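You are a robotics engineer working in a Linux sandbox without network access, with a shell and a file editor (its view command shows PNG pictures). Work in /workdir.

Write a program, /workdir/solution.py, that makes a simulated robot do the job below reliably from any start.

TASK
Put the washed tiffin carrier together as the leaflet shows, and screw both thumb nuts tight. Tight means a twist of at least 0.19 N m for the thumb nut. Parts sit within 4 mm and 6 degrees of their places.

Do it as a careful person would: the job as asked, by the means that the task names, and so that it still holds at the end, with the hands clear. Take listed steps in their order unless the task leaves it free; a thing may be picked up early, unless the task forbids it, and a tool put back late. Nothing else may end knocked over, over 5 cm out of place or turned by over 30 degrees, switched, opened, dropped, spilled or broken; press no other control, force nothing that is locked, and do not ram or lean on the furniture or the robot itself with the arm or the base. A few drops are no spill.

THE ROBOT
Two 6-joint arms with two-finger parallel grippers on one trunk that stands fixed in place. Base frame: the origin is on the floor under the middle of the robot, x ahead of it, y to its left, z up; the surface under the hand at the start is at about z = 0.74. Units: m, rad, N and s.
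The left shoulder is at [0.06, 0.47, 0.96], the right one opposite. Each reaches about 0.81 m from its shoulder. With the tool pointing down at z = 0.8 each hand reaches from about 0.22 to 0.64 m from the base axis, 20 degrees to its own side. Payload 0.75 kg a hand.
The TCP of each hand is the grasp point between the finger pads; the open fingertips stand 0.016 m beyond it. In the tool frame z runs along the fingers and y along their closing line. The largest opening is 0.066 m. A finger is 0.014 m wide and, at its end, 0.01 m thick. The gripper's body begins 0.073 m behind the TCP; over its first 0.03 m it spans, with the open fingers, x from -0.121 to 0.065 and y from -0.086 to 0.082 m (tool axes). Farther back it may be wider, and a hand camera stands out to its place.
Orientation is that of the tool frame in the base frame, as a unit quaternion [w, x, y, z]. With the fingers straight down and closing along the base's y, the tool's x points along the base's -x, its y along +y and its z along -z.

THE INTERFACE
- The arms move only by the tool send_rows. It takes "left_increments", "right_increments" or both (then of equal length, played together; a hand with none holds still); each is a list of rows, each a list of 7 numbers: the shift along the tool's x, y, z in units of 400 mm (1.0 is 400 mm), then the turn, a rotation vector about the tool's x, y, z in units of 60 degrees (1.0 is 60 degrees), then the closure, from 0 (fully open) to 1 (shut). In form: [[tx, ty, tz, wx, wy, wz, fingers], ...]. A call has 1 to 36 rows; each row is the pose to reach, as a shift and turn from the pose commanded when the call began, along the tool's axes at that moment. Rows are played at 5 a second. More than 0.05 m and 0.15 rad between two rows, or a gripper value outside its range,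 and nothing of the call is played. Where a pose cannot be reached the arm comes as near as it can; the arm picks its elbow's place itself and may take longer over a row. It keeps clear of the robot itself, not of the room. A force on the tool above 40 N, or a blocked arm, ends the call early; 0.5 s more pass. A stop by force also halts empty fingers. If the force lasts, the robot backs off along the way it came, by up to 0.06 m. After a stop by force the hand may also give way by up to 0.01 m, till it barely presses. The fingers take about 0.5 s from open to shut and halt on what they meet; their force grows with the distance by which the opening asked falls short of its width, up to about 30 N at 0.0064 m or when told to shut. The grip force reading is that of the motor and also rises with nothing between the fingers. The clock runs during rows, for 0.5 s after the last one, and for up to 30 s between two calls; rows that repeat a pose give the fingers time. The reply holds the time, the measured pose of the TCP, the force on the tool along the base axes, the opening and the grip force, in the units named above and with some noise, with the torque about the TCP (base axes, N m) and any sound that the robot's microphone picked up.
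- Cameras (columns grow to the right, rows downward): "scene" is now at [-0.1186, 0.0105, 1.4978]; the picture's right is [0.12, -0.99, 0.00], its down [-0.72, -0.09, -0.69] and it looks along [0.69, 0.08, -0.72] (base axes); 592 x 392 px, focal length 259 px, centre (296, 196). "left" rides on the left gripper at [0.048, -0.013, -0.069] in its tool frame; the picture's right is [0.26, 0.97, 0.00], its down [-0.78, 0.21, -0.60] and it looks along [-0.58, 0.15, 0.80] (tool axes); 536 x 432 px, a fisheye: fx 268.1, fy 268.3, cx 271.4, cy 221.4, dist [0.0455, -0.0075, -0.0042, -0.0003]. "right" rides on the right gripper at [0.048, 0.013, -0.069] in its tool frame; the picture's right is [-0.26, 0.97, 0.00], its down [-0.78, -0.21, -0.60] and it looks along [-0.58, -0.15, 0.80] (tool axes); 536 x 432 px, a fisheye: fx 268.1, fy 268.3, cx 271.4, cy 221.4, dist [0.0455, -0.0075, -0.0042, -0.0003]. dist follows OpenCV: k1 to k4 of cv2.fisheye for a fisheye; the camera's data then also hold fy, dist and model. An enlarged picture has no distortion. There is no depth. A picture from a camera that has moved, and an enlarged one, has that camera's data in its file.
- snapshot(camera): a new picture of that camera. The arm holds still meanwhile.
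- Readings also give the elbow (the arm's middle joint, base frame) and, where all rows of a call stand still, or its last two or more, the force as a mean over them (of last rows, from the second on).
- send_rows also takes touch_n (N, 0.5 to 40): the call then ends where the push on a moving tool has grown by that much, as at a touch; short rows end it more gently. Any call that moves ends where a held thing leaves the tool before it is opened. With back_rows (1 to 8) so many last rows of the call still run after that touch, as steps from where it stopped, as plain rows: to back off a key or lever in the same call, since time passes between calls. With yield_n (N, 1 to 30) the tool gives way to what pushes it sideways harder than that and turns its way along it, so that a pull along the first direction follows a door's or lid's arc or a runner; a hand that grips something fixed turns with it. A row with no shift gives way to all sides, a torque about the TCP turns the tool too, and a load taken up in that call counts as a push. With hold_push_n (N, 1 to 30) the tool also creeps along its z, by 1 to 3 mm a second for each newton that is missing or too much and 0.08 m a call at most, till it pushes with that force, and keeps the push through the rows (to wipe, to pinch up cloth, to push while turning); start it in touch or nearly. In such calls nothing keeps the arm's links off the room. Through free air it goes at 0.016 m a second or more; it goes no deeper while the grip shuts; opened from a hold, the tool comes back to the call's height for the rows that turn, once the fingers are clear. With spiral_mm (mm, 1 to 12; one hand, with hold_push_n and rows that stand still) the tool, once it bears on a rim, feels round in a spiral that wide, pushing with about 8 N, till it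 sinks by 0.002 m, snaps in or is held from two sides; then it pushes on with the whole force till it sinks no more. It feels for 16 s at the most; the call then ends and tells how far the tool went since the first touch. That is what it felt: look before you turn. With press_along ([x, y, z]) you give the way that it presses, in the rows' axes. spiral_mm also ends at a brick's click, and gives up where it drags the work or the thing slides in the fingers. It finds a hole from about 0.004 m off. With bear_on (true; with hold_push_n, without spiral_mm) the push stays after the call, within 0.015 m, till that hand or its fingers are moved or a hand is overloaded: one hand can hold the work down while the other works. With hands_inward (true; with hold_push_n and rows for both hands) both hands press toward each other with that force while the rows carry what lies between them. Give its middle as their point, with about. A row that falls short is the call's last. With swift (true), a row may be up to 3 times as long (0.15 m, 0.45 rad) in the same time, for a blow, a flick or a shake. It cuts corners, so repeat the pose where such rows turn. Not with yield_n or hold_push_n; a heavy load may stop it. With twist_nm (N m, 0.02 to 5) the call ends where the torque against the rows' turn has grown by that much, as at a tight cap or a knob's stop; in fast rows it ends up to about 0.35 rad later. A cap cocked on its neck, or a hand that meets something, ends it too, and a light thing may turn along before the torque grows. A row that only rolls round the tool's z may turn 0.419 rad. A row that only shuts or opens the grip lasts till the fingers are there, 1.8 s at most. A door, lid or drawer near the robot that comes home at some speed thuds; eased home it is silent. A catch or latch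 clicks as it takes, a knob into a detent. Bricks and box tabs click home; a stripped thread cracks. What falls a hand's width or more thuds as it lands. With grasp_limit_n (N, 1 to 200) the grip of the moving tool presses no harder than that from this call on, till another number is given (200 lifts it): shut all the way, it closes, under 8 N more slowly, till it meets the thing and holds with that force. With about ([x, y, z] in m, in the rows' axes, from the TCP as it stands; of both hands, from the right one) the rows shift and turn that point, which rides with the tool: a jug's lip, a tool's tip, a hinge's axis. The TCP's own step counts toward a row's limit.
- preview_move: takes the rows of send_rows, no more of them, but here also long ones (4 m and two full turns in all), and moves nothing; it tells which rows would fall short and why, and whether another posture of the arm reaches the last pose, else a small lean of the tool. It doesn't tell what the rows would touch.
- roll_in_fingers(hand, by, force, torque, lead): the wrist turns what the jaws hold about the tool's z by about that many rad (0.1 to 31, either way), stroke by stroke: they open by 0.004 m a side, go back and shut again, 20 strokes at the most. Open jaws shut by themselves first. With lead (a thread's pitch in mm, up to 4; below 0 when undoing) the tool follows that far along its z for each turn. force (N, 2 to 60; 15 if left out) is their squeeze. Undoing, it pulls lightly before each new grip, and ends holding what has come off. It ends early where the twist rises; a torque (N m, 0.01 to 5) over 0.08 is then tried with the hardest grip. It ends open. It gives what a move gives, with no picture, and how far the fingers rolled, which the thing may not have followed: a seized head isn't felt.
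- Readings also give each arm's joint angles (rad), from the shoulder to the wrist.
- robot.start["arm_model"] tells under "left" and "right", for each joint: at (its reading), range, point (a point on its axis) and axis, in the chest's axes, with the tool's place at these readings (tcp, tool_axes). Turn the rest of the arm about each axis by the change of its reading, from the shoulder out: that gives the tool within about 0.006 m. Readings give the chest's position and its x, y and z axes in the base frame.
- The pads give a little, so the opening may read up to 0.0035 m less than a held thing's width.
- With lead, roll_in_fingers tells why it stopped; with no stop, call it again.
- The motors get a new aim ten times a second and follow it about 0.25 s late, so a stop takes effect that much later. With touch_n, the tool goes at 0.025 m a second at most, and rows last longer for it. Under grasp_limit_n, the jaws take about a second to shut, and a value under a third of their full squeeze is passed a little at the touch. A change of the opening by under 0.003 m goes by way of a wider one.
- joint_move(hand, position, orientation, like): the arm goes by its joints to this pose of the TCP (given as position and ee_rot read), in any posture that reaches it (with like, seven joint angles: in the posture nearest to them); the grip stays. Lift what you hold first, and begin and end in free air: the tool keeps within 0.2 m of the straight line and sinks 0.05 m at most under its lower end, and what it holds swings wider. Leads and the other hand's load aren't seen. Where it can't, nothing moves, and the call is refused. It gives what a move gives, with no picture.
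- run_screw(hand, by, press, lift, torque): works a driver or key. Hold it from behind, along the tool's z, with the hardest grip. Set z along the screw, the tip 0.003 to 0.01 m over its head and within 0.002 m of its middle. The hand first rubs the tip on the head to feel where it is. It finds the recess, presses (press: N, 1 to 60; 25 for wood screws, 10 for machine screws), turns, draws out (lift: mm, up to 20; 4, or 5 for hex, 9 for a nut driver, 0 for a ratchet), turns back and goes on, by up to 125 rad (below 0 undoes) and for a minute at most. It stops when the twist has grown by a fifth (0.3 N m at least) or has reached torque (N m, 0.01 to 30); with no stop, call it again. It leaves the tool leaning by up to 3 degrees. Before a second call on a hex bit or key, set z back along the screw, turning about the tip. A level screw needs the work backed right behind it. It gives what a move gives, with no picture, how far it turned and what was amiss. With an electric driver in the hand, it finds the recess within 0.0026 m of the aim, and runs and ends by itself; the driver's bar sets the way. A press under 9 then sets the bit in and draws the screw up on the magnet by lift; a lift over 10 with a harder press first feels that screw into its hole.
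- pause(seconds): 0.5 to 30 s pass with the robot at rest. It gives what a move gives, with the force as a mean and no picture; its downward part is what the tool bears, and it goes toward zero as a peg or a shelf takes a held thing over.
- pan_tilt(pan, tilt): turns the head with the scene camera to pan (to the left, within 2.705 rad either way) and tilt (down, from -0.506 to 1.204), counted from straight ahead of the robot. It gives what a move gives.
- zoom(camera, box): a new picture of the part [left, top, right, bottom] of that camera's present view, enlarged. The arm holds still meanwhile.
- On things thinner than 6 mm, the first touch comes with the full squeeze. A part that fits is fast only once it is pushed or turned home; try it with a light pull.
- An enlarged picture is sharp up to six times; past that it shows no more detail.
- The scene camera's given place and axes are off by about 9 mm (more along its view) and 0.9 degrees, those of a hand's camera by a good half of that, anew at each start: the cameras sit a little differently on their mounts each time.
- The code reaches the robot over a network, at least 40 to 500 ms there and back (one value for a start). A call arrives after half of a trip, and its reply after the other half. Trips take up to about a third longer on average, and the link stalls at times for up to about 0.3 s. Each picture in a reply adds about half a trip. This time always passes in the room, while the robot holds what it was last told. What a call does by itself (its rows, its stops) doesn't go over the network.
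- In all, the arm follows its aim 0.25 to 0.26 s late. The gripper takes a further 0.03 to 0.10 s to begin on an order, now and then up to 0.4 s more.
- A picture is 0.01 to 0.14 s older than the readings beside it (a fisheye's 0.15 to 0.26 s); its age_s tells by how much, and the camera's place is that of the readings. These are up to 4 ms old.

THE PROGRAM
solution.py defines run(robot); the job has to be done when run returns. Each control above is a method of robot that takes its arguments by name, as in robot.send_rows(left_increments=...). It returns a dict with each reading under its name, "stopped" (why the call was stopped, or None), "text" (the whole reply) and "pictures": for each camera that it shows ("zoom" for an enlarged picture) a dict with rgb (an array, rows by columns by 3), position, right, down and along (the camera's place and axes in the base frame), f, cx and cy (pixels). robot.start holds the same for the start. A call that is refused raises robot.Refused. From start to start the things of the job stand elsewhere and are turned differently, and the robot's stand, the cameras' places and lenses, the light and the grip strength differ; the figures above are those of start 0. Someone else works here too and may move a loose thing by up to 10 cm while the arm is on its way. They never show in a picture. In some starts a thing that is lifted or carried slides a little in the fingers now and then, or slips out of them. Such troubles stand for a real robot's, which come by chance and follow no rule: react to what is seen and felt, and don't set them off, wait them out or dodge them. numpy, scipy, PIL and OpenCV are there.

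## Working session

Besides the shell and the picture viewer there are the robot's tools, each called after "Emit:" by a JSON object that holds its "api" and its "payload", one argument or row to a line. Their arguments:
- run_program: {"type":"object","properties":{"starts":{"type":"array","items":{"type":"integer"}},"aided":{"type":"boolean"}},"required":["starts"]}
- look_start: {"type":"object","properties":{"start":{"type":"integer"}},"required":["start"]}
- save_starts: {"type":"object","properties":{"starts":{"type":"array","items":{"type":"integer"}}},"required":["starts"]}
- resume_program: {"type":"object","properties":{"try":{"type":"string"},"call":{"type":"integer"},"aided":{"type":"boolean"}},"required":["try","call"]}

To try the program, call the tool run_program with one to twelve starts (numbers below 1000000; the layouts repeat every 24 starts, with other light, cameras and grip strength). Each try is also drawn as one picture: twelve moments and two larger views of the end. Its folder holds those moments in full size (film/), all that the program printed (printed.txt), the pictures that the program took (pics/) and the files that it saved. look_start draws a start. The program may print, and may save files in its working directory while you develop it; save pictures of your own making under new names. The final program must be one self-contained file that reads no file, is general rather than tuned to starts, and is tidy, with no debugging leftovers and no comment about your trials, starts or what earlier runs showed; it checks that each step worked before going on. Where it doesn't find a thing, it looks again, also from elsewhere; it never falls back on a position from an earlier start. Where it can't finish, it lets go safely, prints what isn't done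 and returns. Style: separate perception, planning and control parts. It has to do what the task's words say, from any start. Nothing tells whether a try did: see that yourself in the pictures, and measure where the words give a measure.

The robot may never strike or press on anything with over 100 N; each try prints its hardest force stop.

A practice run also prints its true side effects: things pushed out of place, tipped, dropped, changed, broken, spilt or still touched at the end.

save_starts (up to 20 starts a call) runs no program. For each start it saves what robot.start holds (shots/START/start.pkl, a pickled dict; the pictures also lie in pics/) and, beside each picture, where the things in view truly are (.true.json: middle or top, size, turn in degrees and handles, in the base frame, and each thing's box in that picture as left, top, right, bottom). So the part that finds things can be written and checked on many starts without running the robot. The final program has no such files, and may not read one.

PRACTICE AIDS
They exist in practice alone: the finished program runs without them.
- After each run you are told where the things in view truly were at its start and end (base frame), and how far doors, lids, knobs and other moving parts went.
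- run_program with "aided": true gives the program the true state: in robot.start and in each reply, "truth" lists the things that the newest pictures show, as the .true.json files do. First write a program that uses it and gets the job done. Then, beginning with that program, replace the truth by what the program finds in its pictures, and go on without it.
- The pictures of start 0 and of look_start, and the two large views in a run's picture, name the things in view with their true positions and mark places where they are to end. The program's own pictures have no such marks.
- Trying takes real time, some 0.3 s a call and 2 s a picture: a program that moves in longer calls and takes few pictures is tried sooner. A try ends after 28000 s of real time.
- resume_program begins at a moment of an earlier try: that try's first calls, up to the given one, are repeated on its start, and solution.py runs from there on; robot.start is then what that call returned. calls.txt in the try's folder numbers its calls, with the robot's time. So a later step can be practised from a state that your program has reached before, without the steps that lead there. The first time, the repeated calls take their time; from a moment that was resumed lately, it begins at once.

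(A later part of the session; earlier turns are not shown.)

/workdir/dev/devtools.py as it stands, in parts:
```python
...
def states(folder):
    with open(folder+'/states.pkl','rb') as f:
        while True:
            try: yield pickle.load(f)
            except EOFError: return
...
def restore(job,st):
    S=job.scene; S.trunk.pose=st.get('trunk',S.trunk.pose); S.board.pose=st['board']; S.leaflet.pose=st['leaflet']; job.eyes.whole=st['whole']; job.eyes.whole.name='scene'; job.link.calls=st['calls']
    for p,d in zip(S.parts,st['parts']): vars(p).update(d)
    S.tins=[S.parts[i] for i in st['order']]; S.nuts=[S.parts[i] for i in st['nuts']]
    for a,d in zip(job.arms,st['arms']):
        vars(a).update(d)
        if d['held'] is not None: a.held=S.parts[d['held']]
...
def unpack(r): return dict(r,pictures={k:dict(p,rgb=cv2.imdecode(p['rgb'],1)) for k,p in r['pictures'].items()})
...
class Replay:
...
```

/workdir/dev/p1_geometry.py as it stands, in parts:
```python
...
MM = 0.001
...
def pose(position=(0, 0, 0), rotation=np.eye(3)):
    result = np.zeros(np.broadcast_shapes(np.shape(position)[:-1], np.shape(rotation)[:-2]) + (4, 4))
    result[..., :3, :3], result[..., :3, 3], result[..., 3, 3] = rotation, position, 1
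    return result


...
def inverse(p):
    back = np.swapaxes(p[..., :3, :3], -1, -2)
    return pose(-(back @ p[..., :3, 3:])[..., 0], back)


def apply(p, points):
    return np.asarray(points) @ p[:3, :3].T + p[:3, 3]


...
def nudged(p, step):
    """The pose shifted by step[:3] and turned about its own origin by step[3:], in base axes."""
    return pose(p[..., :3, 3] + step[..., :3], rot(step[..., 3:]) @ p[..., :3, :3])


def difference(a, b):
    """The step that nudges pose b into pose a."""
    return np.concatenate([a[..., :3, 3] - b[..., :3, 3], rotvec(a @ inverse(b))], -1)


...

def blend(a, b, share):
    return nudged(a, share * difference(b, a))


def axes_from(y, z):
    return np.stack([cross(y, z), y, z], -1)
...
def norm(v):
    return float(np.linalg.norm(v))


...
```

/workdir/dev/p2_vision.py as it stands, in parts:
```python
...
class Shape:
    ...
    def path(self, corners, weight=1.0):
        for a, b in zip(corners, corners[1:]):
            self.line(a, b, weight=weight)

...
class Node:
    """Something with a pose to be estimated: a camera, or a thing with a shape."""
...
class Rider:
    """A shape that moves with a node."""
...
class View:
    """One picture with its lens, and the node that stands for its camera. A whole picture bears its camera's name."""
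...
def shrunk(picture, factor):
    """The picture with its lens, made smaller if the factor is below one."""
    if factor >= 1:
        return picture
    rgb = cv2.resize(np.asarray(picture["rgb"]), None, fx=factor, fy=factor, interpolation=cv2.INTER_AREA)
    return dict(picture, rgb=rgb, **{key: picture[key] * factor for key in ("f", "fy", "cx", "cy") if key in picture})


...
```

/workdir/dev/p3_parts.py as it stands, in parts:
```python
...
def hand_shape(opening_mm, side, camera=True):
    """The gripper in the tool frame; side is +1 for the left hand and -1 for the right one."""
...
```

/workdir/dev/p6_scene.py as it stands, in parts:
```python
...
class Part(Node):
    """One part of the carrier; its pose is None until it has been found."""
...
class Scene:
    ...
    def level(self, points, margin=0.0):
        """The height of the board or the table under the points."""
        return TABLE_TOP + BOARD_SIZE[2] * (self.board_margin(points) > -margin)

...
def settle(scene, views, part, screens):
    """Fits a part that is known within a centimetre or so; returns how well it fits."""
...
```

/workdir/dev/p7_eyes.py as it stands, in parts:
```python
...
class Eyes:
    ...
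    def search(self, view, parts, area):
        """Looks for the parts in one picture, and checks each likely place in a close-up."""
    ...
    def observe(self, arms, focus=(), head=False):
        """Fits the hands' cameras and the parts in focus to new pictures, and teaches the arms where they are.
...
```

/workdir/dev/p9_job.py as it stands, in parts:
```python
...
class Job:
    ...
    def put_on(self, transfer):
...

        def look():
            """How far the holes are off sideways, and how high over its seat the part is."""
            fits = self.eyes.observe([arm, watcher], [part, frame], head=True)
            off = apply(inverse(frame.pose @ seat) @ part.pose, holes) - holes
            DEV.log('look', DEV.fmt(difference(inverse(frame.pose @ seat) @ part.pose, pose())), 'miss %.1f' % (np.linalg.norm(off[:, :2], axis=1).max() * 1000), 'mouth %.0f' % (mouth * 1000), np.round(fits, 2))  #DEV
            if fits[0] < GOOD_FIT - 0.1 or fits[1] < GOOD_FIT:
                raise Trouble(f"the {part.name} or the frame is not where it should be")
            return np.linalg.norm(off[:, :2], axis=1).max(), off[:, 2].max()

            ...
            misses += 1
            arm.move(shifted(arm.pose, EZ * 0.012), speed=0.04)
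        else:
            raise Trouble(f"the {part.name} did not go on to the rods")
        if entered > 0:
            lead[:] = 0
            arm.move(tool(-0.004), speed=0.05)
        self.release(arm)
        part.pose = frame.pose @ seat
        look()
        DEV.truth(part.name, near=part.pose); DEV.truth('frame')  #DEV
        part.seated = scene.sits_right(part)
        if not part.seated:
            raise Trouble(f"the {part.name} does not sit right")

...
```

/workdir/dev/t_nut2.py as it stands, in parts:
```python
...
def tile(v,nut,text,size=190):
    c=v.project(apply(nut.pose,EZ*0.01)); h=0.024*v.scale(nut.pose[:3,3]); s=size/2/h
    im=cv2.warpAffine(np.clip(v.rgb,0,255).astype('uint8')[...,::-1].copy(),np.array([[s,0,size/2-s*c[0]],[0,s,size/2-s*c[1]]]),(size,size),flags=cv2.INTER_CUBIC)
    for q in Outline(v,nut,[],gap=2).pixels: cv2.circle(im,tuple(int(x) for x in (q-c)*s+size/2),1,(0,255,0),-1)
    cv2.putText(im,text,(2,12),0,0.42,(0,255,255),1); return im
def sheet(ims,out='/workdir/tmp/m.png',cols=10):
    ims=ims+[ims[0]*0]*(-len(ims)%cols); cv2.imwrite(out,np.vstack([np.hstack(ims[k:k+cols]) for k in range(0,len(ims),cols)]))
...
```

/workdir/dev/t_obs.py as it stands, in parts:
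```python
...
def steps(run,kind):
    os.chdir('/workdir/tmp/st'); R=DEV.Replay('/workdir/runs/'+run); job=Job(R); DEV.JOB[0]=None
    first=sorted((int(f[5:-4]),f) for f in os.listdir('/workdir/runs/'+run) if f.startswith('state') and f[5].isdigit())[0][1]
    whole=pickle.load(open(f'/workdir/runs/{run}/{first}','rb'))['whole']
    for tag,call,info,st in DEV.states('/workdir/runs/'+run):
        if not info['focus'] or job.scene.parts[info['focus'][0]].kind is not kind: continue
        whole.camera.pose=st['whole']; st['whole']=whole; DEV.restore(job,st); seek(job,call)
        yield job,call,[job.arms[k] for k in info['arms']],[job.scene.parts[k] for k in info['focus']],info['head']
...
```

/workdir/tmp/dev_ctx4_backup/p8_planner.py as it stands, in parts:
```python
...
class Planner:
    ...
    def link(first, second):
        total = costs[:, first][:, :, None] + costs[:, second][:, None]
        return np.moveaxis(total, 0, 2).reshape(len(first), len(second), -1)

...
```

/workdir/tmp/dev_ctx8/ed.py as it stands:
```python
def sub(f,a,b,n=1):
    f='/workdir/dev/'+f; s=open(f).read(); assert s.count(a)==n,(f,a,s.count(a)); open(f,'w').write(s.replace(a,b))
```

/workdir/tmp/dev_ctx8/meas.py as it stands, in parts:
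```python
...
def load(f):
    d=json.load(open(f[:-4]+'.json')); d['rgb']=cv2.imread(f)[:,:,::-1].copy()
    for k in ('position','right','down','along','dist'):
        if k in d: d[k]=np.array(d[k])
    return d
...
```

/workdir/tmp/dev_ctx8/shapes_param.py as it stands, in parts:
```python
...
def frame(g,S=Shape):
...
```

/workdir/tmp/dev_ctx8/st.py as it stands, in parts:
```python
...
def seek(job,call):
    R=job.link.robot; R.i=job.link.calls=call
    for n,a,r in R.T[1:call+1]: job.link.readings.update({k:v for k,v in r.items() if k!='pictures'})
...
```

```bash
cd /workdir/dev; grep -ln "blend(" *.py; sed -n 72,80p p1_geometry.py; python - <<'E'
from ed import sub
sub('p1_geometry.py','''def blend(a, b, share):
    return nudged(a, share * difference(b, a))


''','')
sub('p9_job.py','''        def look():''','''        def look(least_fit=GOOD_FIT - 0.1):''')
sub('p9_job.py','''            if fits[0] < GOOD_FIT - 0.1 or fits[1] < GOOD_FIT:''','''            if fits[0] < least_fit or fits[1] < GOOD_FIT:''')
sub('p9_job.py','''        part.pose = frame.pose @ seat
        look()''','''        part.pose = frame.pose @ seat
        look(GOOD_FIT)''')
E
cat > t_obs2.py <<'E'
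"""Replays nut looks; compares with the logged ones."""
from t_obs import *
import re
for run in sys.argv[1:]:
    L=open(f'/workdir/runs/{run}/log.txt').read(); out=[]; n=0
    for job,call,arms,focus,head in steps(run,NUT):
        if len(focus)<2: continue
        S=job.scene
        if focus[1] is S.frame:
            m=re.search(r'#%d look +(\S+) +(\S+) +(\S+) \|.*\[(\S+)'%(call+4),L)
            if not m: continue
            f=job.eyes.observe(arms,focus,head); o=apply(inverse(S.frame.pose@focus[0].seat),focus[0].pose[:3,3])*1000
            out.append('L %.1f/%s z%.1f f%+.2f'%(np.hypot(*o[:2]),'%.1f'%np.hypot(float(m[1]),float(m[2])),o[2]+float(m[3])*(1 if abs(o[2]+float(m[3]))<abs(o[2]-float(m[3])) else -1),f[0]-float(m[4])))
        else:
            n+=1; m=re.search(r'#%d stack \[(\S+).*nut z (\S+)'%(call+2*len(arms)),L)
            if n%8 or not m: continue
            f=job.eyes.observe(arms,focus,head); out.append('S z%+.1f f%+.2f'%((inverse(S.frame.pose)@focus[0].pose)[2,3]*1000-float(m[2]),f[0]-float(m[1])))
    print(run,' | '.join(out),flush=True)
E
cat > t_false.py <<'E'
"""Refits every nut candidate that a hand's search looked at closely."""
from t_obs import *
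import re
from t_nut2 import tile,sheet
ims=[]; T=[];F=[]
for run in sorted(os.listdir('/workdir/runs')):
    if run[:3] not in ('035','038','039') or not os.path.exists(f'/workdir/runs/{run}/states.pkl'): continue
    L=re.findall(r'#(\d+) +nut sweep \S+ fit (\S+) \[([^\]]*)\] (\d+)',open(f'/workdir/runs/{run}/log.txt').read())
    os.chdir('/workdir/tmp/st'); R=DEV.Replay('/workdir/runs/'+run); L=[l for l in L if R.T[int(l[0])][1].get('camera')!='scene']
    if not L: continue
    job=Job(R); DEV.JOB[0]=None; ST=list(DEV.states('/workdir/runs/'+run)); S=job.scene
    whole=pickle.load(open(f'/workdir/runs/{run}/'+sorted((int(f[5:-4]),f) for f in os.listdir('/workdir/runs/'+run) if f.startswith('state') and f[5].isdigit())[0][1],'rb'))['whole']
    for call,old,xyz,tilt in L[:9]:
        call=int(call); st=dict(([s for s in ST if s[1]>call] or ST[-1:])[0][3]); whole.camera.pose=st['whole'] if isinstance(st['whole'],np.ndarray) else whole.camera.pose; st['whole']=whole; DEV.restore(job,st); seek(job,call)
        arm=job.arms[R.T[call][1]['camera']=='right']; nut=Part(NUT); xyz=np.array(xyz.split(),float); nut.pose=pose(np.r_[xyz[:2],S.level(xyz)])
        p=DEV.unpack(R.T[call][2])['pictures']['zoom']; cam=Node(arm.pose@arm.mount); v=View(shrunk(p,FINEST*norm(xyz-cam.pose[:3,3])/p['f']),cam)
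        v.screens.append(Rider(cam,inverse(arm.mount),hand_shape(round(arm.opening/MM),arm.side,camera=False)))
        fit=settle(S,[v],nut,[S.trunk]); tr=[t for t in job.link.readings['truth'] if t['name']=='thumb nut' and norm((nut.pose[:3,3]-t['centre'])[:2])<0.035]
        (T if tr else F).append(round(fit,2))
        if (fit>0.52)!=bool(tr) or tr and fit<0.7: ims.append(tile(v,nut,'%s %s>%.2f %s'%(run[9:],old,fit,'T'*bool(tr))))
print('true',sorted(T)); print('false',sorted(F)[::-1][:25],len(F)); sheet(ims)
E
time (python t_false.py & python t_obs2.py 039_start123 039_start131 039_start126 039_start137; wait)
```

```text
p1_geometry.py


def blend(a, b, share):
    return nudged(a, share * difference(b, a))


def axes_from(y, z):
    return np.stack([cross(y, z), y, z], -1)

039_start123 L 2.8/2.7 z0.3 f-0.00 | L 1.9/1.9 z-0.0 f-0.00 | L 0.4/0.3 z0.0 f+0.00 | L 0.8/0.8 z0.0 f-0.01
true [0.54, 0.55, 0.63, 0.66, 0.67, 0.7, 0.7, 0.72, 0.73, 0.75, 0.76, 0.77, 0.77, 0.79, 0.79, 0.81]
false [0.66, 0.58, 0.57, 0.57, 0.56, 0.54, 0.51, 0.51, 0.48, 0.47, 0.46, 0.45, 0.45, 0.43, 0.42, 0.39, 0.37, 0.37, 0.36, 0.36, 0.35, 0.33, 0.29, 0.27, 0.23] 31
039_start131 L 2.0/2.0 z-0.1 f-0.00 | L 4.0/4.0 z-0.0 f-0.01 | L 1.0/1.1 z0.0 f+0.01 | L 2.5/2.5 z-0.0 f+0.00 | L 2.1/2.3 z0.0 f-0.00 | L 7.6/7.6 z0.0 f+0.01 | L 6.4/6.0 z-0.0 f-0.01 | L 1.7/1.9 z0.0 f-0.01 | L 2.7/2.8 z0.5 f-0.02 | L 2.8/2.5 z0.0 f-0.01 | L 1.1/1.1 z0.2 f-0.01 | L 0.7/0.6 z-0.1 f+0.01 | L 0.7/0.7 z0.1 f+0.02
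039_start126 L 1.8/1.9 z-0.0 f+0.03 | L 1.7/1.7 z0.0 f+0.04 | L 0.1/0.2 z-0.0 f-0.01 | L 0.5/0.5 z-0.0 f+0.01 | L 1.2/1.2 z-0.0 f+0.02 | L 1.0/1.0 z-0.0 f-0.01 | L 0.3/0.3 z0.0 f-0.00 | L 0.4/0.3 z-0.1 f-0.00 | S z-0.1 f-0.00 | S z+0.1 f+0.02 | S z+0.0 f+0.01 | S z-0.1 f+0.09 | S z-0.1 f-0.01 | S z-0.1 f+0.00
039_start137 L 1.5/1.4 z0.0 f+0.00 | L 1.7/1.7 z0.0 f-0.00 | L 1.0/0.9 z-0.1 f+0.00 | L 0.5/0.6 z0.0 f-0.00 | L 2.2/2.3 z0.1 f-0.00 | L 1.0/1.1 z-0.1 f-0.00 | L 0.3/0.3 z-0.0 f+0.00 | L 0.6/0.6 z0.0 f-0.00 | S z-0.0 f+0.00 | S z+0.1 f+0.03 | S z-0.1 f+0.01 | S z+0.0 f+0.07 | S z-0.3 f-0.03
real	1m46.412s
user	2m10.559s
sys	0m7.069s
```

```bash
cd /workdir; ls; ls dev; wc -l dev/p*.py
```

```text
dev
pics
runs
shots
solution.py
start0
tmp
__pycache__
a_dither.py
a_prof.py
ang.py
base.py
bench.py
build.py
calib.py
cyc.py
dbg.py
det.py
devtools.py
ed.py
fake.py
fits.py
header.txt
hts.py
hz.py
ident.py
kin.py
lag.py
looks.py
meas.py
mk_nuts.py
mock.py
mont.py
off.py
off2.py
p1_geometry.py
p2_vision.py
p3_parts.py
p4_linkage.py
p5_arm.py
p6_scene.py
p7_eyes.py
p8_planner.py
p9_job.py
pecks.py
ramp.py
replay.py
shapes_param.py
snd.py
snd2.py
sol_dev.py
st.py
stead.py
strokes.py
t_clear.py
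t_exec.py
t_f.py
t_false.py
t_first.py
t_hand.py
t_level.py
t_nut2.py
t_nut3.py
t_nut4.py
t_nuts.py
t_obs.py
t_obs2.py
t_plan.py
t_pre.py
t_st.py
t_survey.py
t_top.py
t_trunk.py
t_why.py
t_yaw.py
t_yaw2.py
tp.sh
tr.py
tr2.py
trunkgap.py
turns.py
x_bare.py
x_cycle.py
x_dither.py
x_prof.py
x_spiral.py
zst.py
zst2.py
   109 dev/p1_geometry.py
   451 dev/p2_vision.py
   195 dev/p3_parts.py
    83 dev/p4_linkage.py
   221 dev/p5_arm.py
   357 dev/p6_scene.py
   250 dev/p7_eyes.py
   422 dev/p8_planner.py
   483 dev/p9_job.py
    21 dev/pecks.py
  2592 total
```

```bash
cd /workdir/dev; cat p1_geometry.py p2_vision.py
```

```text
import cv2
import numpy as np
from scipy.linalg import block_diag
from scipy.spatial.transform import Rotation

# ======================================================================================
# Rigid-body helpers. A pose is a 4 x 4 matrix, and most functions take stacks of them.
# Lengths are in m and angles in rad.
# ======================================================================================

MM = 0.001
DEG = np.pi / 180
EX, EY, EZ = np.eye(3)
NEXT, LAST = np.array([(1, 2, 0), (2, 0, 1)])


def cross(a, b):
    """As np.cross, which is slow on small arrays."""
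    a, b = np.asarray(a), np.asarray(b)
    return a.take(NEXT, -1) * b.take(LAST, -1) - a.take(LAST, -1) * b.take(NEXT, -1)


def rot(vector):
    vector = np.array(vector, float)
    return Rotation.from_rotvec(vector.reshape(-1, 3)).as_matrix().reshape(vector.shape + (3,))


def rotvec(p):
    return Rotation.from_matrix(p[..., :3, :3].reshape(-1, 3, 3)).as_rotvec().reshape(p.shape[:-2] + (3,))


def pose(position=(0, 0, 0), rotation=np.eye(3)):
    result = np.zeros(np.broadcast_shapes(np.shape(position)[:-1], np.shape(rotation)[:-2]) + (4, 4))
    result[..., :3, :3], result[..., :3, 3], result[..., 3, 3] = rotation, position, 1
    return result


def upright(x, y, z, yaw=0.0):
    return pose((x, y, z), rot(EZ * yaw))


def about_z(angles):
    return pose(rotation=rot(np.outer(angles, EZ)))


def inverse(p):
    back = np.swapaxes(p[..., :3, :3], -1, -2)
    return pose(-(back @ p[..., :3, 3:])[..., 0], back)


def apply(p, points):
    return np.asarray(points) @ p[:3, :3].T + p[:3, 3]


def shifted(p, shift):
    return pose(p[..., :3, 3] + shift, p[..., :3, :3])


def nudged(p, step):
    """The pose shifted by step[:3] and turned about its own origin by step[3:], in base axes."""
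    return pose(p[..., :3, 3] + step[..., :3], rot(step[..., 3:]) @ p[..., :3, :3])


def difference(a, b):
    """The step that nudges pose b into pose a."""
    return np.concatenate([a[..., :3, 3] - b[..., :3, 3], rotvec(a @ inverse(b))], -1)


def is_near(a, b, shift=0.02, turn=12 * DEG):
    step = difference(a, b)
    return norm(step[:3]) < shift and norm(step[3:]) < turn


def axes_from(y, z):
    return np.stack([cross(y, z), y, z], -1)


def orthonormal(matrix):
    u, _, vt = np.linalg.svd(matrix)
    return u @ vt


def unit(v):
    return v / (np.linalg.norm(v, axis=-1, keepdims=True) + 1e-12)


def norm(v):
    return float(np.linalg.norm(v))


def yaw_of(p):
    return float(np.arctan2(p[1, 0], p[0, 0]))


def tilt_of(p):
    return float(np.arccos(np.clip(p[2, 2], -1, 1)))


def wrap(angle, period=2 * np.pi):
    return (angle + period / 2) % period - period / 2


def heading(angle):
    return np.array([np.cos(angle), np.sin(angle), 0.0])


def lever(arm):
    """Turns a nudge about one point into the same motion as a nudge about the point that lies at arm from it."""
    return np.block([[np.eye(3), cross(np.eye(3), arm).T], [np.zeros((3, 3)), np.eye(3)]])
from p1_geometry import *  #DEV
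from functools import cached_property, lru_cache
from scipy.spatial import ConvexHull

# ======================================================================================
# Perception 1: edge models of rigid things, fitted to any number of pictures at once.
# ======================================================================================

CONTOUR = 2


class Shape:
    """The edges that a thing shows and the solids with which it hides things, in its own frame.

    An edge sample has a point, a tangent, a direction to one of its sides, a weight, and a
    shade: +1 if the picture gets brighter toward that side, -1 if darker, 0 if either may be,
    and CONTOUR for a dark thing's edge that shows only where the background lies on that side.
    """

    def __init__(self, spacing=1.0 * MM, mesh=7 * MM):
        self.spacing, self.mesh = spacing, mesh
        self.samples = np.zeros((0, 11))
        self.limbs, self.walls, self.discs, self.hulls = [], [], [], []
        self.facets = np.zeros((0, 3, 3))

    @staticmethod
    def _rows(points, tangents, sides, shade, weight):
        n = len(points)
        return np.c_[points, np.broadcast_to(tangents, (n, 3)), np.broadcast_to(sides, (n, 3)),
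                     np.full(n, shade), np.full(n, weight)]

    def _line(self, a, b, side, shade, weight):
        a, b = np.asarray(a, float), np.asarray(b, float)
        n = max(2, int(norm(b - a) / self.spacing))
        return self._rows(a + np.outer((np.arange(n) + 0.5) / n, b - a), unit(b - a), side, shade, weight)

    def line(self, a, b, side=EZ, shade=0, weight=1.0):
        self.samples = np.r_[self.samples, self._line(a, b, side, shade, weight)]

    def path(self, corners, weight=1.0):
        for a, b in zip(corners, corners[1:]):
            self.line(a, b, weight=weight)

    def circle(self, centre, radius, shade=0, weight=1.0, arc=(0, 2 * np.pi), side=None):
        n = max(16, int(radius * (arc[1] - arc[0]) / self.spacing))
        angle = arc[0] + (np.arange(n) + 0.5) / n * (arc[1] - arc[0])
        out = np.c_[np.cos(angle), np.sin(angle), np.zeros(n)]
        rows = self._rows(centre + radius * out, cross(EZ, out), out if side is None else side, shade, weight)
        self.samples = np.r_[self.samples, rows]

    def limb(self, a, b, radius, shade=0, weight=1.0):
        """The two outlines of a round bar, which depend on where it is seen from."""
        self.limbs.append((np.asarray(a, float), np.asarray(b, float), radius, shade, weight))

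    def cylinder(self, centre, radius, low, high, lid=True, bore=0.0):
        self.walls.append((np.asarray(centre, float), radius, low, high))
        self.discs += [(np.asarray(centre, float), radius, z, bore) for z in ((low, high) if lid else (low,))]

    def hull(self, corners):
        hull = ConvexHull(corners)
        self.hulls.append(np.unique(hull.equations.round(7), axis=0))
        self.facets = np.r_[self.facets, hull.points[hull.simplices]]

    def box(self, low, high):
        self.hull([(x, y, z) for x in (low[0], high[0]) for y in (low[1], high[1]) for z in (low[2], high[2])])

    @cached_property
    def skin(self):
        """Points spread over the surfaces of the solids."""
        points = []
        for facet in self.facets:
            n = int(np.ptp(facet, axis=0).max() / self.mesh) + 1
            u, v = np.mgrid[:n + 1, :n + 1].reshape(2, -1)
            points.append((np.c_[u, v, n - u - v][u + v <= n] / n) @ facet)
        steps = lambda low, high: np.linspace(low, high, int((high - low) / self.mesh) + 2)
        rings = [(centre, radius, z) for centre, radius, low, high in self.walls for z in steps(low, high)]
        rings += [(centre, r, z) for centre, radius, z, _ in self.discs for r in steps(0, radius)[::2]]
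        for centre, radius, z in rings:
            angle = np.linspace(0, 2 * np.pi, int(2 * np.pi * radius / self.mesh) + 4)
            points.append(np.c_[centre + radius * np.c_[np.cos(angle), np.sin(angle)], np.full(len(angle), z)])
        points = np.concatenate(points)
        return points[np.unique(np.round(points / (0.6 * self.mesh)), axis=0, return_index=True)[1]]

    @cached_property
    def corners(self):
        return np.unique(self.facets.reshape(-1, 3), axis=0)

    @cached_property
    def radius(self):
        return float(np.linalg.norm(self.skin, axis=1).max())

    def distance(self, points):
        """How far the nearest of the points stays outside the solids; never more than the true distance."""
        gaps = [(points @ planes[:, :3].T + planes[:, 3]).max(1) for planes in self.hulls]
        gaps += [np.maximum(np.linalg.norm(points[:, :2] - centre, axis=1) - radius,
                            np.maximum(low - points[:, 2], points[:, 2] - high))
                 for centre, radius, low, high in self.walls]
        return float(np.min(gaps, initial=np.inf))

    def edges(self, eye):
        edge_on = np.abs(unit(self.samples[:, :3] - eye)[:, 2] * self.samples[:, 8] * self.samples[:, 9]) > 0.95
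        rows = [self.samples[~edge_on]]     # a stripe on a wall does not show from straight above
        for a, b, radius, shade, weight in self.limbs:
            axis = unit(b - a)
            toward = eye - a - axis * ((eye - a) @ axis)
            sine = min(radius / norm(toward), 0.99)
            for sign in (1, -1):
                out = unit(toward) * sine + sign * cross(axis, unit(toward)) * np.sqrt(1 - sine ** 2)
                rows.append(self._line(a + radius * out, b + radius * out, out, shade, weight))
        return np.concatenate(rows)

    def hides(self, eye, points):
        """Which of the points lie behind a solid as seen from the eye."""
        ray = points - eye
        end = 1 - 0.8 * MM / np.linalg.norm(ray, axis=1)
        hidden = np.zeros(len(points), bool)
        with np.errstate(divide="ignore", invalid="ignore"):
            for centre, radius, low, high in self.walls:
                start = eye[:2] - centre
                a, b = (ray[:, :2] ** 2).sum(1), ray[:, :2] @ start
                root = np.sqrt(b * b - a * (start @ start - radius ** 2))
                for t in ((-b - root) / a, (-b + root) / a):
                    z = eye[2] + t * ray[:, 2]
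                    hidden |= (t > 0) & (t < end) & (z > low) & (z < high)
            for centre, radius, z, bore in self.discs:
                t = (z - eye[2]) / ray[:, 2]
                out = np.hypot(*(eye[:2] - centre + t[:, None] * ray[:, :2]).T)
                hidden |= (t > 0) & (t < end) & (out >= bore) & (out < radius)
            for planes in self.hulls:
                slope = ray @ planes[:, :3].T
                t = -(planes[:, :3] @ eye + planes[:, 3]) / slope
                enter = np.where(slope < 0, t, 0).max(1).clip(0)
                leave = np.where(slope >= 0, t, 1).min(1)
                hidden |= enter < np.minimum(leave, end)
        return hidden


class Node:
    """Something with a pose to be estimated: a camera, or a thing with a shape."""

    def __init__(self, place, shape=None):
        self.pose, self.shape = place, shape


class Rider:
    """A shape that moves with a node."""

    def __init__(self, carrier, offset, shape):
        self.carrier, self.offset, self.shape = carrier, offset, shape

    @property
    def pose(self):
        return self.carrier.pose @ self.offset


def hidden_by(screens, eye, points):
    """Which of the points lie behind any of the screens as seen from the eye."""
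    hidden = np.zeros(len(points), bool)
    for screen in screens if len(points) else ():
        back = inverse(screen.pose)
        hidden |= screen.shape.hides(apply(back, eye), apply(back, points))
    return hidden


class View:
    """One picture with its lens, and the node that stands for its camera. A whole picture bears its camera's name."""

    def __init__(self, picture, camera=None, name=None):
        self.rgb, self.name = np.asarray(picture["rgb"]), name
        self.given = pose(picture["position"], orthonormal(np.c_[picture["right"], picture["down"], picture["along"]]))
        self.camera = camera or Node(self.given)
        self.focal = np.array([picture["f"], picture.get("fy", picture["f"])])
        self.centre = np.array([picture["cx"], picture["cy"]]) - 0.5
        self.fisheye = np.asarray(picture["dist"], float) if picture.get("model") == "fisheye" else None
        self.size = np.array(self.rgb.shape[1::-1])
        self.image = cv2.GaussianBlur(self.rgb.astype(np.float32), (0, 0), 0.7)
        self.screens = []       # what hides things in this picture alone
        self._maps = {}

    @property
    def eye(self):
        return self.camera.pose[:3, 3]

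    def pixels(self, local):
        """Picture places of points that are given in the camera's frame."""
        if self.fisheye is None:
            return self.centre + self.focal * local[..., :2] / np.maximum(local[..., 2:], 1e-4)
        radius = np.linalg.norm(local[..., :2], axis=-1, keepdims=True) + 1e-9
        angle = np.minimum(np.arctan2(radius, local[..., 2:]), 1.4)
        bent = angle * np.polyval(np.r_[self.fisheye[::-1], 1], angle ** 2)
        return self.centre + self.focal * local[..., :2] * bent / radius

    def project(self, points):
        return self.pixels(apply(inverse(self.camera.pose), points))

    def rays(self, pixels):
        flat = (np.asarray(pixels, float) - self.centre) / self.focal
        if self.fisheye is not None:
            bent = np.linalg.norm(flat, axis=-1, keepdims=True) + 1e-9
            angle = bent
            for _ in range(6):
                angle = bent / np.polyval(np.r_[self.fisheye[::-1], 1], angle ** 2)
            flat = flat / bent * np.tan(np.minimum(angle, 1.5))
        return unit(np.concatenate([flat, np.ones(flat.shape[:-1] + (1,))], -1)) @ self.camera.pose[:3, :3].T

    def on_level(self, pixels, height):
        rays = self.rays(pixels)
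        return self.eye + rays * ((height - self.eye[2]) / np.minimum(rays[..., 2:], -1e-3))

    def contains(self, pixels, margin=3):
        inside = ((pixels > margin) & (pixels < self.size - 1 - margin)).all(-1)
        if self.fisheye is not None:
            inside &= np.linalg.norm((pixels - self.centre) / self.focal, axis=-1) < 1.08
        return inside

    def scale(self, point):
        """Pixels per metre at that point."""
        return self.focal[0] / norm(point - self.eye)

    def colours(self, pixels):
        grid = np.asarray(pixels, np.float32)
        flat = grid.reshape(-1, grid.shape[-2], 2)
        found = cv2.remap(self.image, flat, None, cv2.INTER_LINEAR, borderMode=cv2.BORDER_REPLICATE)
        return found.reshape(grid.shape[:-1] + (3,))

    def edge_maps(self, slack):
        """How well each pixel bears out an edge within slack pixels: [shade known, direction, row, column]."""
        slack = int(round(slack))
        if slack not in self._maps:
            smooth = cv2.GaussianBlur(self.image, (0, 0), 0.7)
            gx, gy = (cv2.Sobel(smooth, cv2.CV_32F, *order) / 8 for order in ((1, 0), (0, 1)))
            xx, xy, yy = (gx * gx).sum(2), (gx * gy).sum(2), (gy * gy).sum(2)
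            gx, gy, total = gx.sum(2), gy.sum(2), xx + yy + 1e-3
            strength = 255 * total / (total + EDGE_FLOOR ** 2)
            disc = cv2.getStructuringElement(cv2.MORPH_ELLIPSE, (2 * slack + 1,) * 2)
            widened = lambda m: cv2.GaussianBlur(cv2.dilate(m, disc), (0, 0), 0.5 + 0.5 * slack)
            maps = np.zeros((2, DIRECTIONS) + total.shape, np.uint8)
            for k in range(DIRECTIONS // 2):
                c, s = (np.float32(v) for v in heading(2 * np.pi * k / DIRECTIONS)[:2])
                along = (strength * ((c * c * xx + 2 * c * s * xy + s * s * yy) / total) ** 8).astype(np.uint8)
                rising = c * gx + s * gy > 0
                maps[0, k] = maps[0, k + DIRECTIONS // 2] = widened(along)
                maps[1, k], maps[1, k + DIRECTIONS // 2] = widened(along * rising), widened(along * ~rising)
            maps[:, :, [0, -1]] = maps[:, :, :, [0, -1]] = UNSEEN
            self._maps = {slack: maps}
        return self._maps[slack]

    def window(self, pixels, margin):
        """The corners of the part of the picture that holds the pixels."""
        return np.clip([pixels.min(0) - margin, pixels.max(0) + margin], 0, self.size).astype(int)

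    def busy(self, point, radius, slack):
        """Whether edges that run crosswise to each other show near the point."""
        (left, top), (right, bottom) = self.window(self.project(point[None]), radius * self.scale(point))
        strongest = self.edge_maps(slack)[0, :, top:bottom, left:right].max((1, 2), initial=0)
        return np.minimum(strongest, np.roll(strongest, DIRECTIONS // 4)).max() > 2 * UNSEEN

    def blank(self, thing, slack):
        """Takes what the thing covers out of the edge maps."""
        (left, top), (right, bottom) = self.window(self.project(apply(thing.pose, thing.shape.skin)), 12)
        if right - left < 2 or bottom - top < 2:
            return
        probes = np.mgrid[top:bottom:2, left:right:2][::-1].transpose(1, 2, 0)
        far = self.eye + 3 * self.rays(probes).reshape(-1, 3)
        covered = hidden_by([thing], self.eye, far).reshape(probes.shape[:2]).astype(np.uint8)
        covered = cv2.dilate(cv2.resize(covered, (right - left, bottom - top)), np.ones((2 * slack + 5,) * 2))
        self.edge_maps(slack)[:, :, top:bottom, left:right][:, :, covered > 0] = UNSEEN


def shrunk(picture, factor):
    """The picture with its lens, made smaller if the factor is below one."""
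    if factor >= 1:
        return picture
    rgb = cv2.resize(np.asarray(picture["rgb"]), None, fx=factor, fy=factor, interpolation=cv2.INTER_AREA)
    return dict(picture, rgb=rgb, **{key: picture[key] * factor for key in ("f", "fy", "cx", "cy") if key in picture})


EDGE_FLOOR = 5.0        # colour change per pixel at which an edge counts by half
DIRECTIONS = 24
INDEPENDENT = 60        # samples of one outline beyond this many tell little that is new
UNSEEN = 50             # what a place counts in the edge maps, out of 255, where it cannot be seen


class Outline:
    """The edge samples of one thing that one view should show, and the picture's edges near them."""

    def __init__(self, view, thing, screens, gap=3.0, margin=3):
        self.view, self.thing = view, thing
        rows = thing.shape.edges(apply(inverse(thing.pose), view.eye))
        pixels = view.project(apply(thing.pose, rows[:, :3]))
        travelled = np.cumsum(np.r_[0, np.linalg.norm(np.diff(pixels, axis=0), axis=1).clip(0, gap)])
        rows = rows[view.contains(pixels, margin) & (np.diff(np.floor(travelled / gap + 1e-6), prepend=-1) > 0)]
        world = apply(thing.pose, rows[:, :3])
        hidden = hidden_by({thing, *screens, *(view.screens if margin > 0 else ())}, view.eye, world)
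        contour = rows[:, 9] == CONTOUR
        if contour.any():
            eye = apply(inverse(thing.pose), view.eye)
            hidden[contour] |= thing.shape.hides(eye, 2 * (rows[contour, :3] + 0.5 * MM * rows[contour, 6:9]) - eye)
        self.rows = rows[~hidden]
        self.weight = self.rows[:, 10]
        self.pixels, self.normals, self.shade = self.seen_at(inverse(view.camera.pose) @ thing.pose)

    def __len__(self):
        return len(self.rows)

    def seen_at(self, relative):
        """Pixels, edge normals and expected shading for one or many poses of the thing in the camera's frame."""
        turn = np.swapaxes(relative[..., :3, :3], -1, -2)
        points = self.rows[:, :3] @ turn + relative[..., None, :3, 3]
        pixels = self.view.pixels(points)
        along, aside = (self.view.pixels(points + 1e-4 * self.rows[:, k:k + 3] @ turn) - pixels for k in (3, 6))
        normals = unit(along[..., ::-1] * [1, -1])
        return pixels, normals, self.rows[:, 9] * np.sign((aside * normals).sum(-1))

    def _cells(self, pixels, normals, shade):
        """Where the samples are to be looked up in the flattened edge maps."""
        angle = np.arctan2(normals[..., 1], normals[..., 0]) + np.pi * (shade < 0)
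        layer = np.round(angle / (2 * np.pi) * DIRECTIONS).astype(int) % DIRECTIONS + DIRECTIONS * (shade != 0)
        u, v = np.moveaxis(np.round(pixels).astype(int), -1, 0)
        return (layer * self.view.size[1] + v) * self.view.size[0] + u

    def _agreement(self, cells, slack):
        share = self.weight / (255 * self.weight.sum() + 1e-9)
        return self.view.edge_maps(slack).take(cells, mode="clip") @ share.astype(np.float32)

    def scores(self, relatives, slack):
        """The share of the outline that the picture bears out, for each of the poses."""
        scores = []
        for chunk in np.array_split(relatives, 1 + len(relatives) * len(self) // 100000):
            pixels, normals, shade = self.seen_at(chunk)
            scores.append(self._agreement(self._cells(pixels.clip(0, self.view.size - 1), normals, shade), slack))
        return np.concatenate(scores)

    def slid(self, shifts, slack):
        """The same for shifts of the whole outline across the picture."""
        shifts = np.round(shifts).astype(int) @ (1, self.view.size[0])
        return self._agreement(self._cells(self.pixels, self.normals, self.shade) + shifts[:, None], slack)

    def search(self, reach):
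        """Notes the edges that cross each sample's normal within reach pixels."""
        steps = np.arange(-np.ceil(reach) - 2, np.ceil(reach) + 2.1, 0.5)
        across = self.pixels[:, None] + steps[:, None] * self.normals[:, None]
        aside = self.normals[:, None, ::-1] * [1, -1]
        profile = sum(self.view.colours(across + k * aside) for k in (-1.2, 0, 1.2)) / 3
        change = profile[:, 2:] - profile[:, :-2]
        slope = np.linalg.norm(change, axis=2)
        left, middle, right = slope[:, :-2], slope[:, 1:-1], slope[:, 2:]
        peak = (middle >= left) & (middle > right) & (change[:, 1:-1].sum(2) * self.shade[:, None] >= 0)
        self.offsets = steps[2:-2] + 0.25 * (left - right) / np.minimum(left - 2 * middle + right, -1e-6) * peak
        best = (middle * peak).max(1, keepdims=True)
        self.strength = peak * middle ** 2 / (middle ** 2 + EDGE_FLOOR ** 2 + 0.1 * best ** 2)

    def pulls(self, blur):
        """Per sample: the way to the likeliest edge in pixels, the belief in it, and its change with the point."""
        back = inverse(self.view.camera.pose)
        world = apply(self.thing.pose, self.rows[:, :3])
        local = apply(back, world)
        pixels = self.view.pixels(local)
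        gap = self.offsets - ((pixels - self.pixels) * self.normals).sum(1)[:, None]
        likely = self.strength * np.exp(-0.5 * (gap / blur) ** 2)
        total = likely.sum(1)
        gradient = np.stack([((self.view.pixels(local + 1e-5 * axis) - pixels) * self.normals).sum(1) / 1e-5
                             for axis in back[:3, :3].T], 1)
        return (likely * gap).sum(1) / (total + 1e-9), total / (total + 0.15), gradient, world

    def support(self, blur=1.2):
        """The share of the outline that has an edge of the picture right on it."""
        if not len(self):
            return 0.0
        self.search(3 * blur)
        return float(self.pulls(blur)[1] @ self.weight / self.weight.sum())


def spread(shift, turn):
    """The stiffness of a belief that a pose is right within these deviations (per axis or for all)."""
    return np.diag(1 / np.r_[np.broadcast_to(shift, 3), np.broadcast_to(turn, 3)] ** 2)


def adjust(views, things, beliefs, screens=(), reaches=(8, 4, 2), before=None):
    """Moves the nodes in beliefs, {node: stiffness}, till the things' edges lie on those of the pictures.

    The beliefs are about the present poses, or about those given in before, where a Rider ties
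    a node to another one. Returns each node's covariance.
    """
    slots = {node: slice(6 * i, 6 * i + 6) for i, node in enumerate(beliefs)}
    before = {node: (before or {}).get(node, node.pose) for node in beliefs}
    for reach in reaches:
        outlines = [Outline(view, thing, [*things, *screens]) for view in views for thing in things
                    if thing in slots or view.camera in slots]
        outlines = [outline for outline in outlines if len(outline)]
        for outline in outlines:
            outline.search(reach * 1.5)
        for blur in np.maximum(reach * np.array([0.6, 0.5, 0.4, 0.33, 0.33]), 0.8):
            normal, pull = np.zeros((6 * len(slots),) * 2), np.zeros(6 * len(slots))
            for node, slot in slots.items():
                expected, rows = before[node], np.eye(len(pull))[slot]
                if isinstance(expected, Rider):
                    rows[:, slots[expected.carrier]] = -lever(node.pose[:3, 3] - expected.carrier.pose[:3, 3])
                    expected = expected.pose
                normal += rows.T @ beliefs[node] @ rows
                pull += rows.T @ beliefs[node] @ difference(expected, node.pose)
            for outline in outlines:
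                gap, belief, gradient, world = outline.pulls(blur)
                jacobian = np.zeros((len(gap), len(pull)))
                for node, sign in ((outline.thing, 1), (outline.view.camera, -1)):
                    if node in slots:
                        jacobian[:, slots[node]] = sign * np.c_[gradient, cross(world - node.pose[:3, 3], gradient)]
                noise = blur ** 2 + (0.4 * MM) ** 2 * (gradient ** 2).sum(1)
                weight = outline.weight * belief
                weighted = jacobian.T * (weight / noise / (1 + weight.sum() / INDEPENDENT))
                normal += weighted @ jacobian
                pull += weighted @ gap
            step = np.linalg.solve(normal, pull)
            for node, slot in slots.items():
                node.pose = nudged(node.pose, step[slot])
    covariance = np.linalg.inv(normal)
    return {node: covariance[slot, slot] for node, slot in slots.items()}


def grid(*axes):
    """All steps that combine the given values along the six axes of a nudge."""
    return np.stack(np.meshgrid(*[np.atleast_1d(a).astype(float) for a in axes], indexing="ij"), -1).reshape(-1, 6)


def span(half, step):
    return np.arange(-int(half / step), int(half / step) + 1) * step


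def best_step(views, things, node, steps, slack, screens=(), penalty=0.0):
    """Moves the node, a thing or a camera, by the step that fits the pictures best; returns that score."""
    places = nudged(node.pose, steps)
    total, weight = np.zeros(len(steps)), 1e-9
    for view in views:
        for thing in things:
            outline = Outline(view, thing, [*things, *screens], gap=max(6.0, 2.5 * slack))
            if len(outline):
                relative = (inverse(view.camera.pose) @ places if thing is node else inverse(places) @ thing.pose)
                total += outline.scores(relative, slack) * outline.weight.sum()
                weight += outline.weight.sum()
    best = np.argmax(total / weight - penalty)
    node.pose = places[best]
    return float(total[best] / weight)


def likeliest_step(views, things, node, covariance, screens=()):
    """Moves the node to the best of many poses drawn from its belief, first coarsely and then finely."""
    start, root = node.pose, np.linalg.cholesky(covariance)
    draws = np.r_[np.zeros((1, 6)), np.random.default_rng(0).normal(size=(1200, 6))] @ root.T
    for width, slack in ((1.4, 6), (0.4, 3)):
        off = np.linalg.solve(root, (difference(node.pose, start) + width * draws).T)
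        best_step(views, things, node, width * draws, slack, screens, penalty=0.002 * (off ** 2).sum(0))
```

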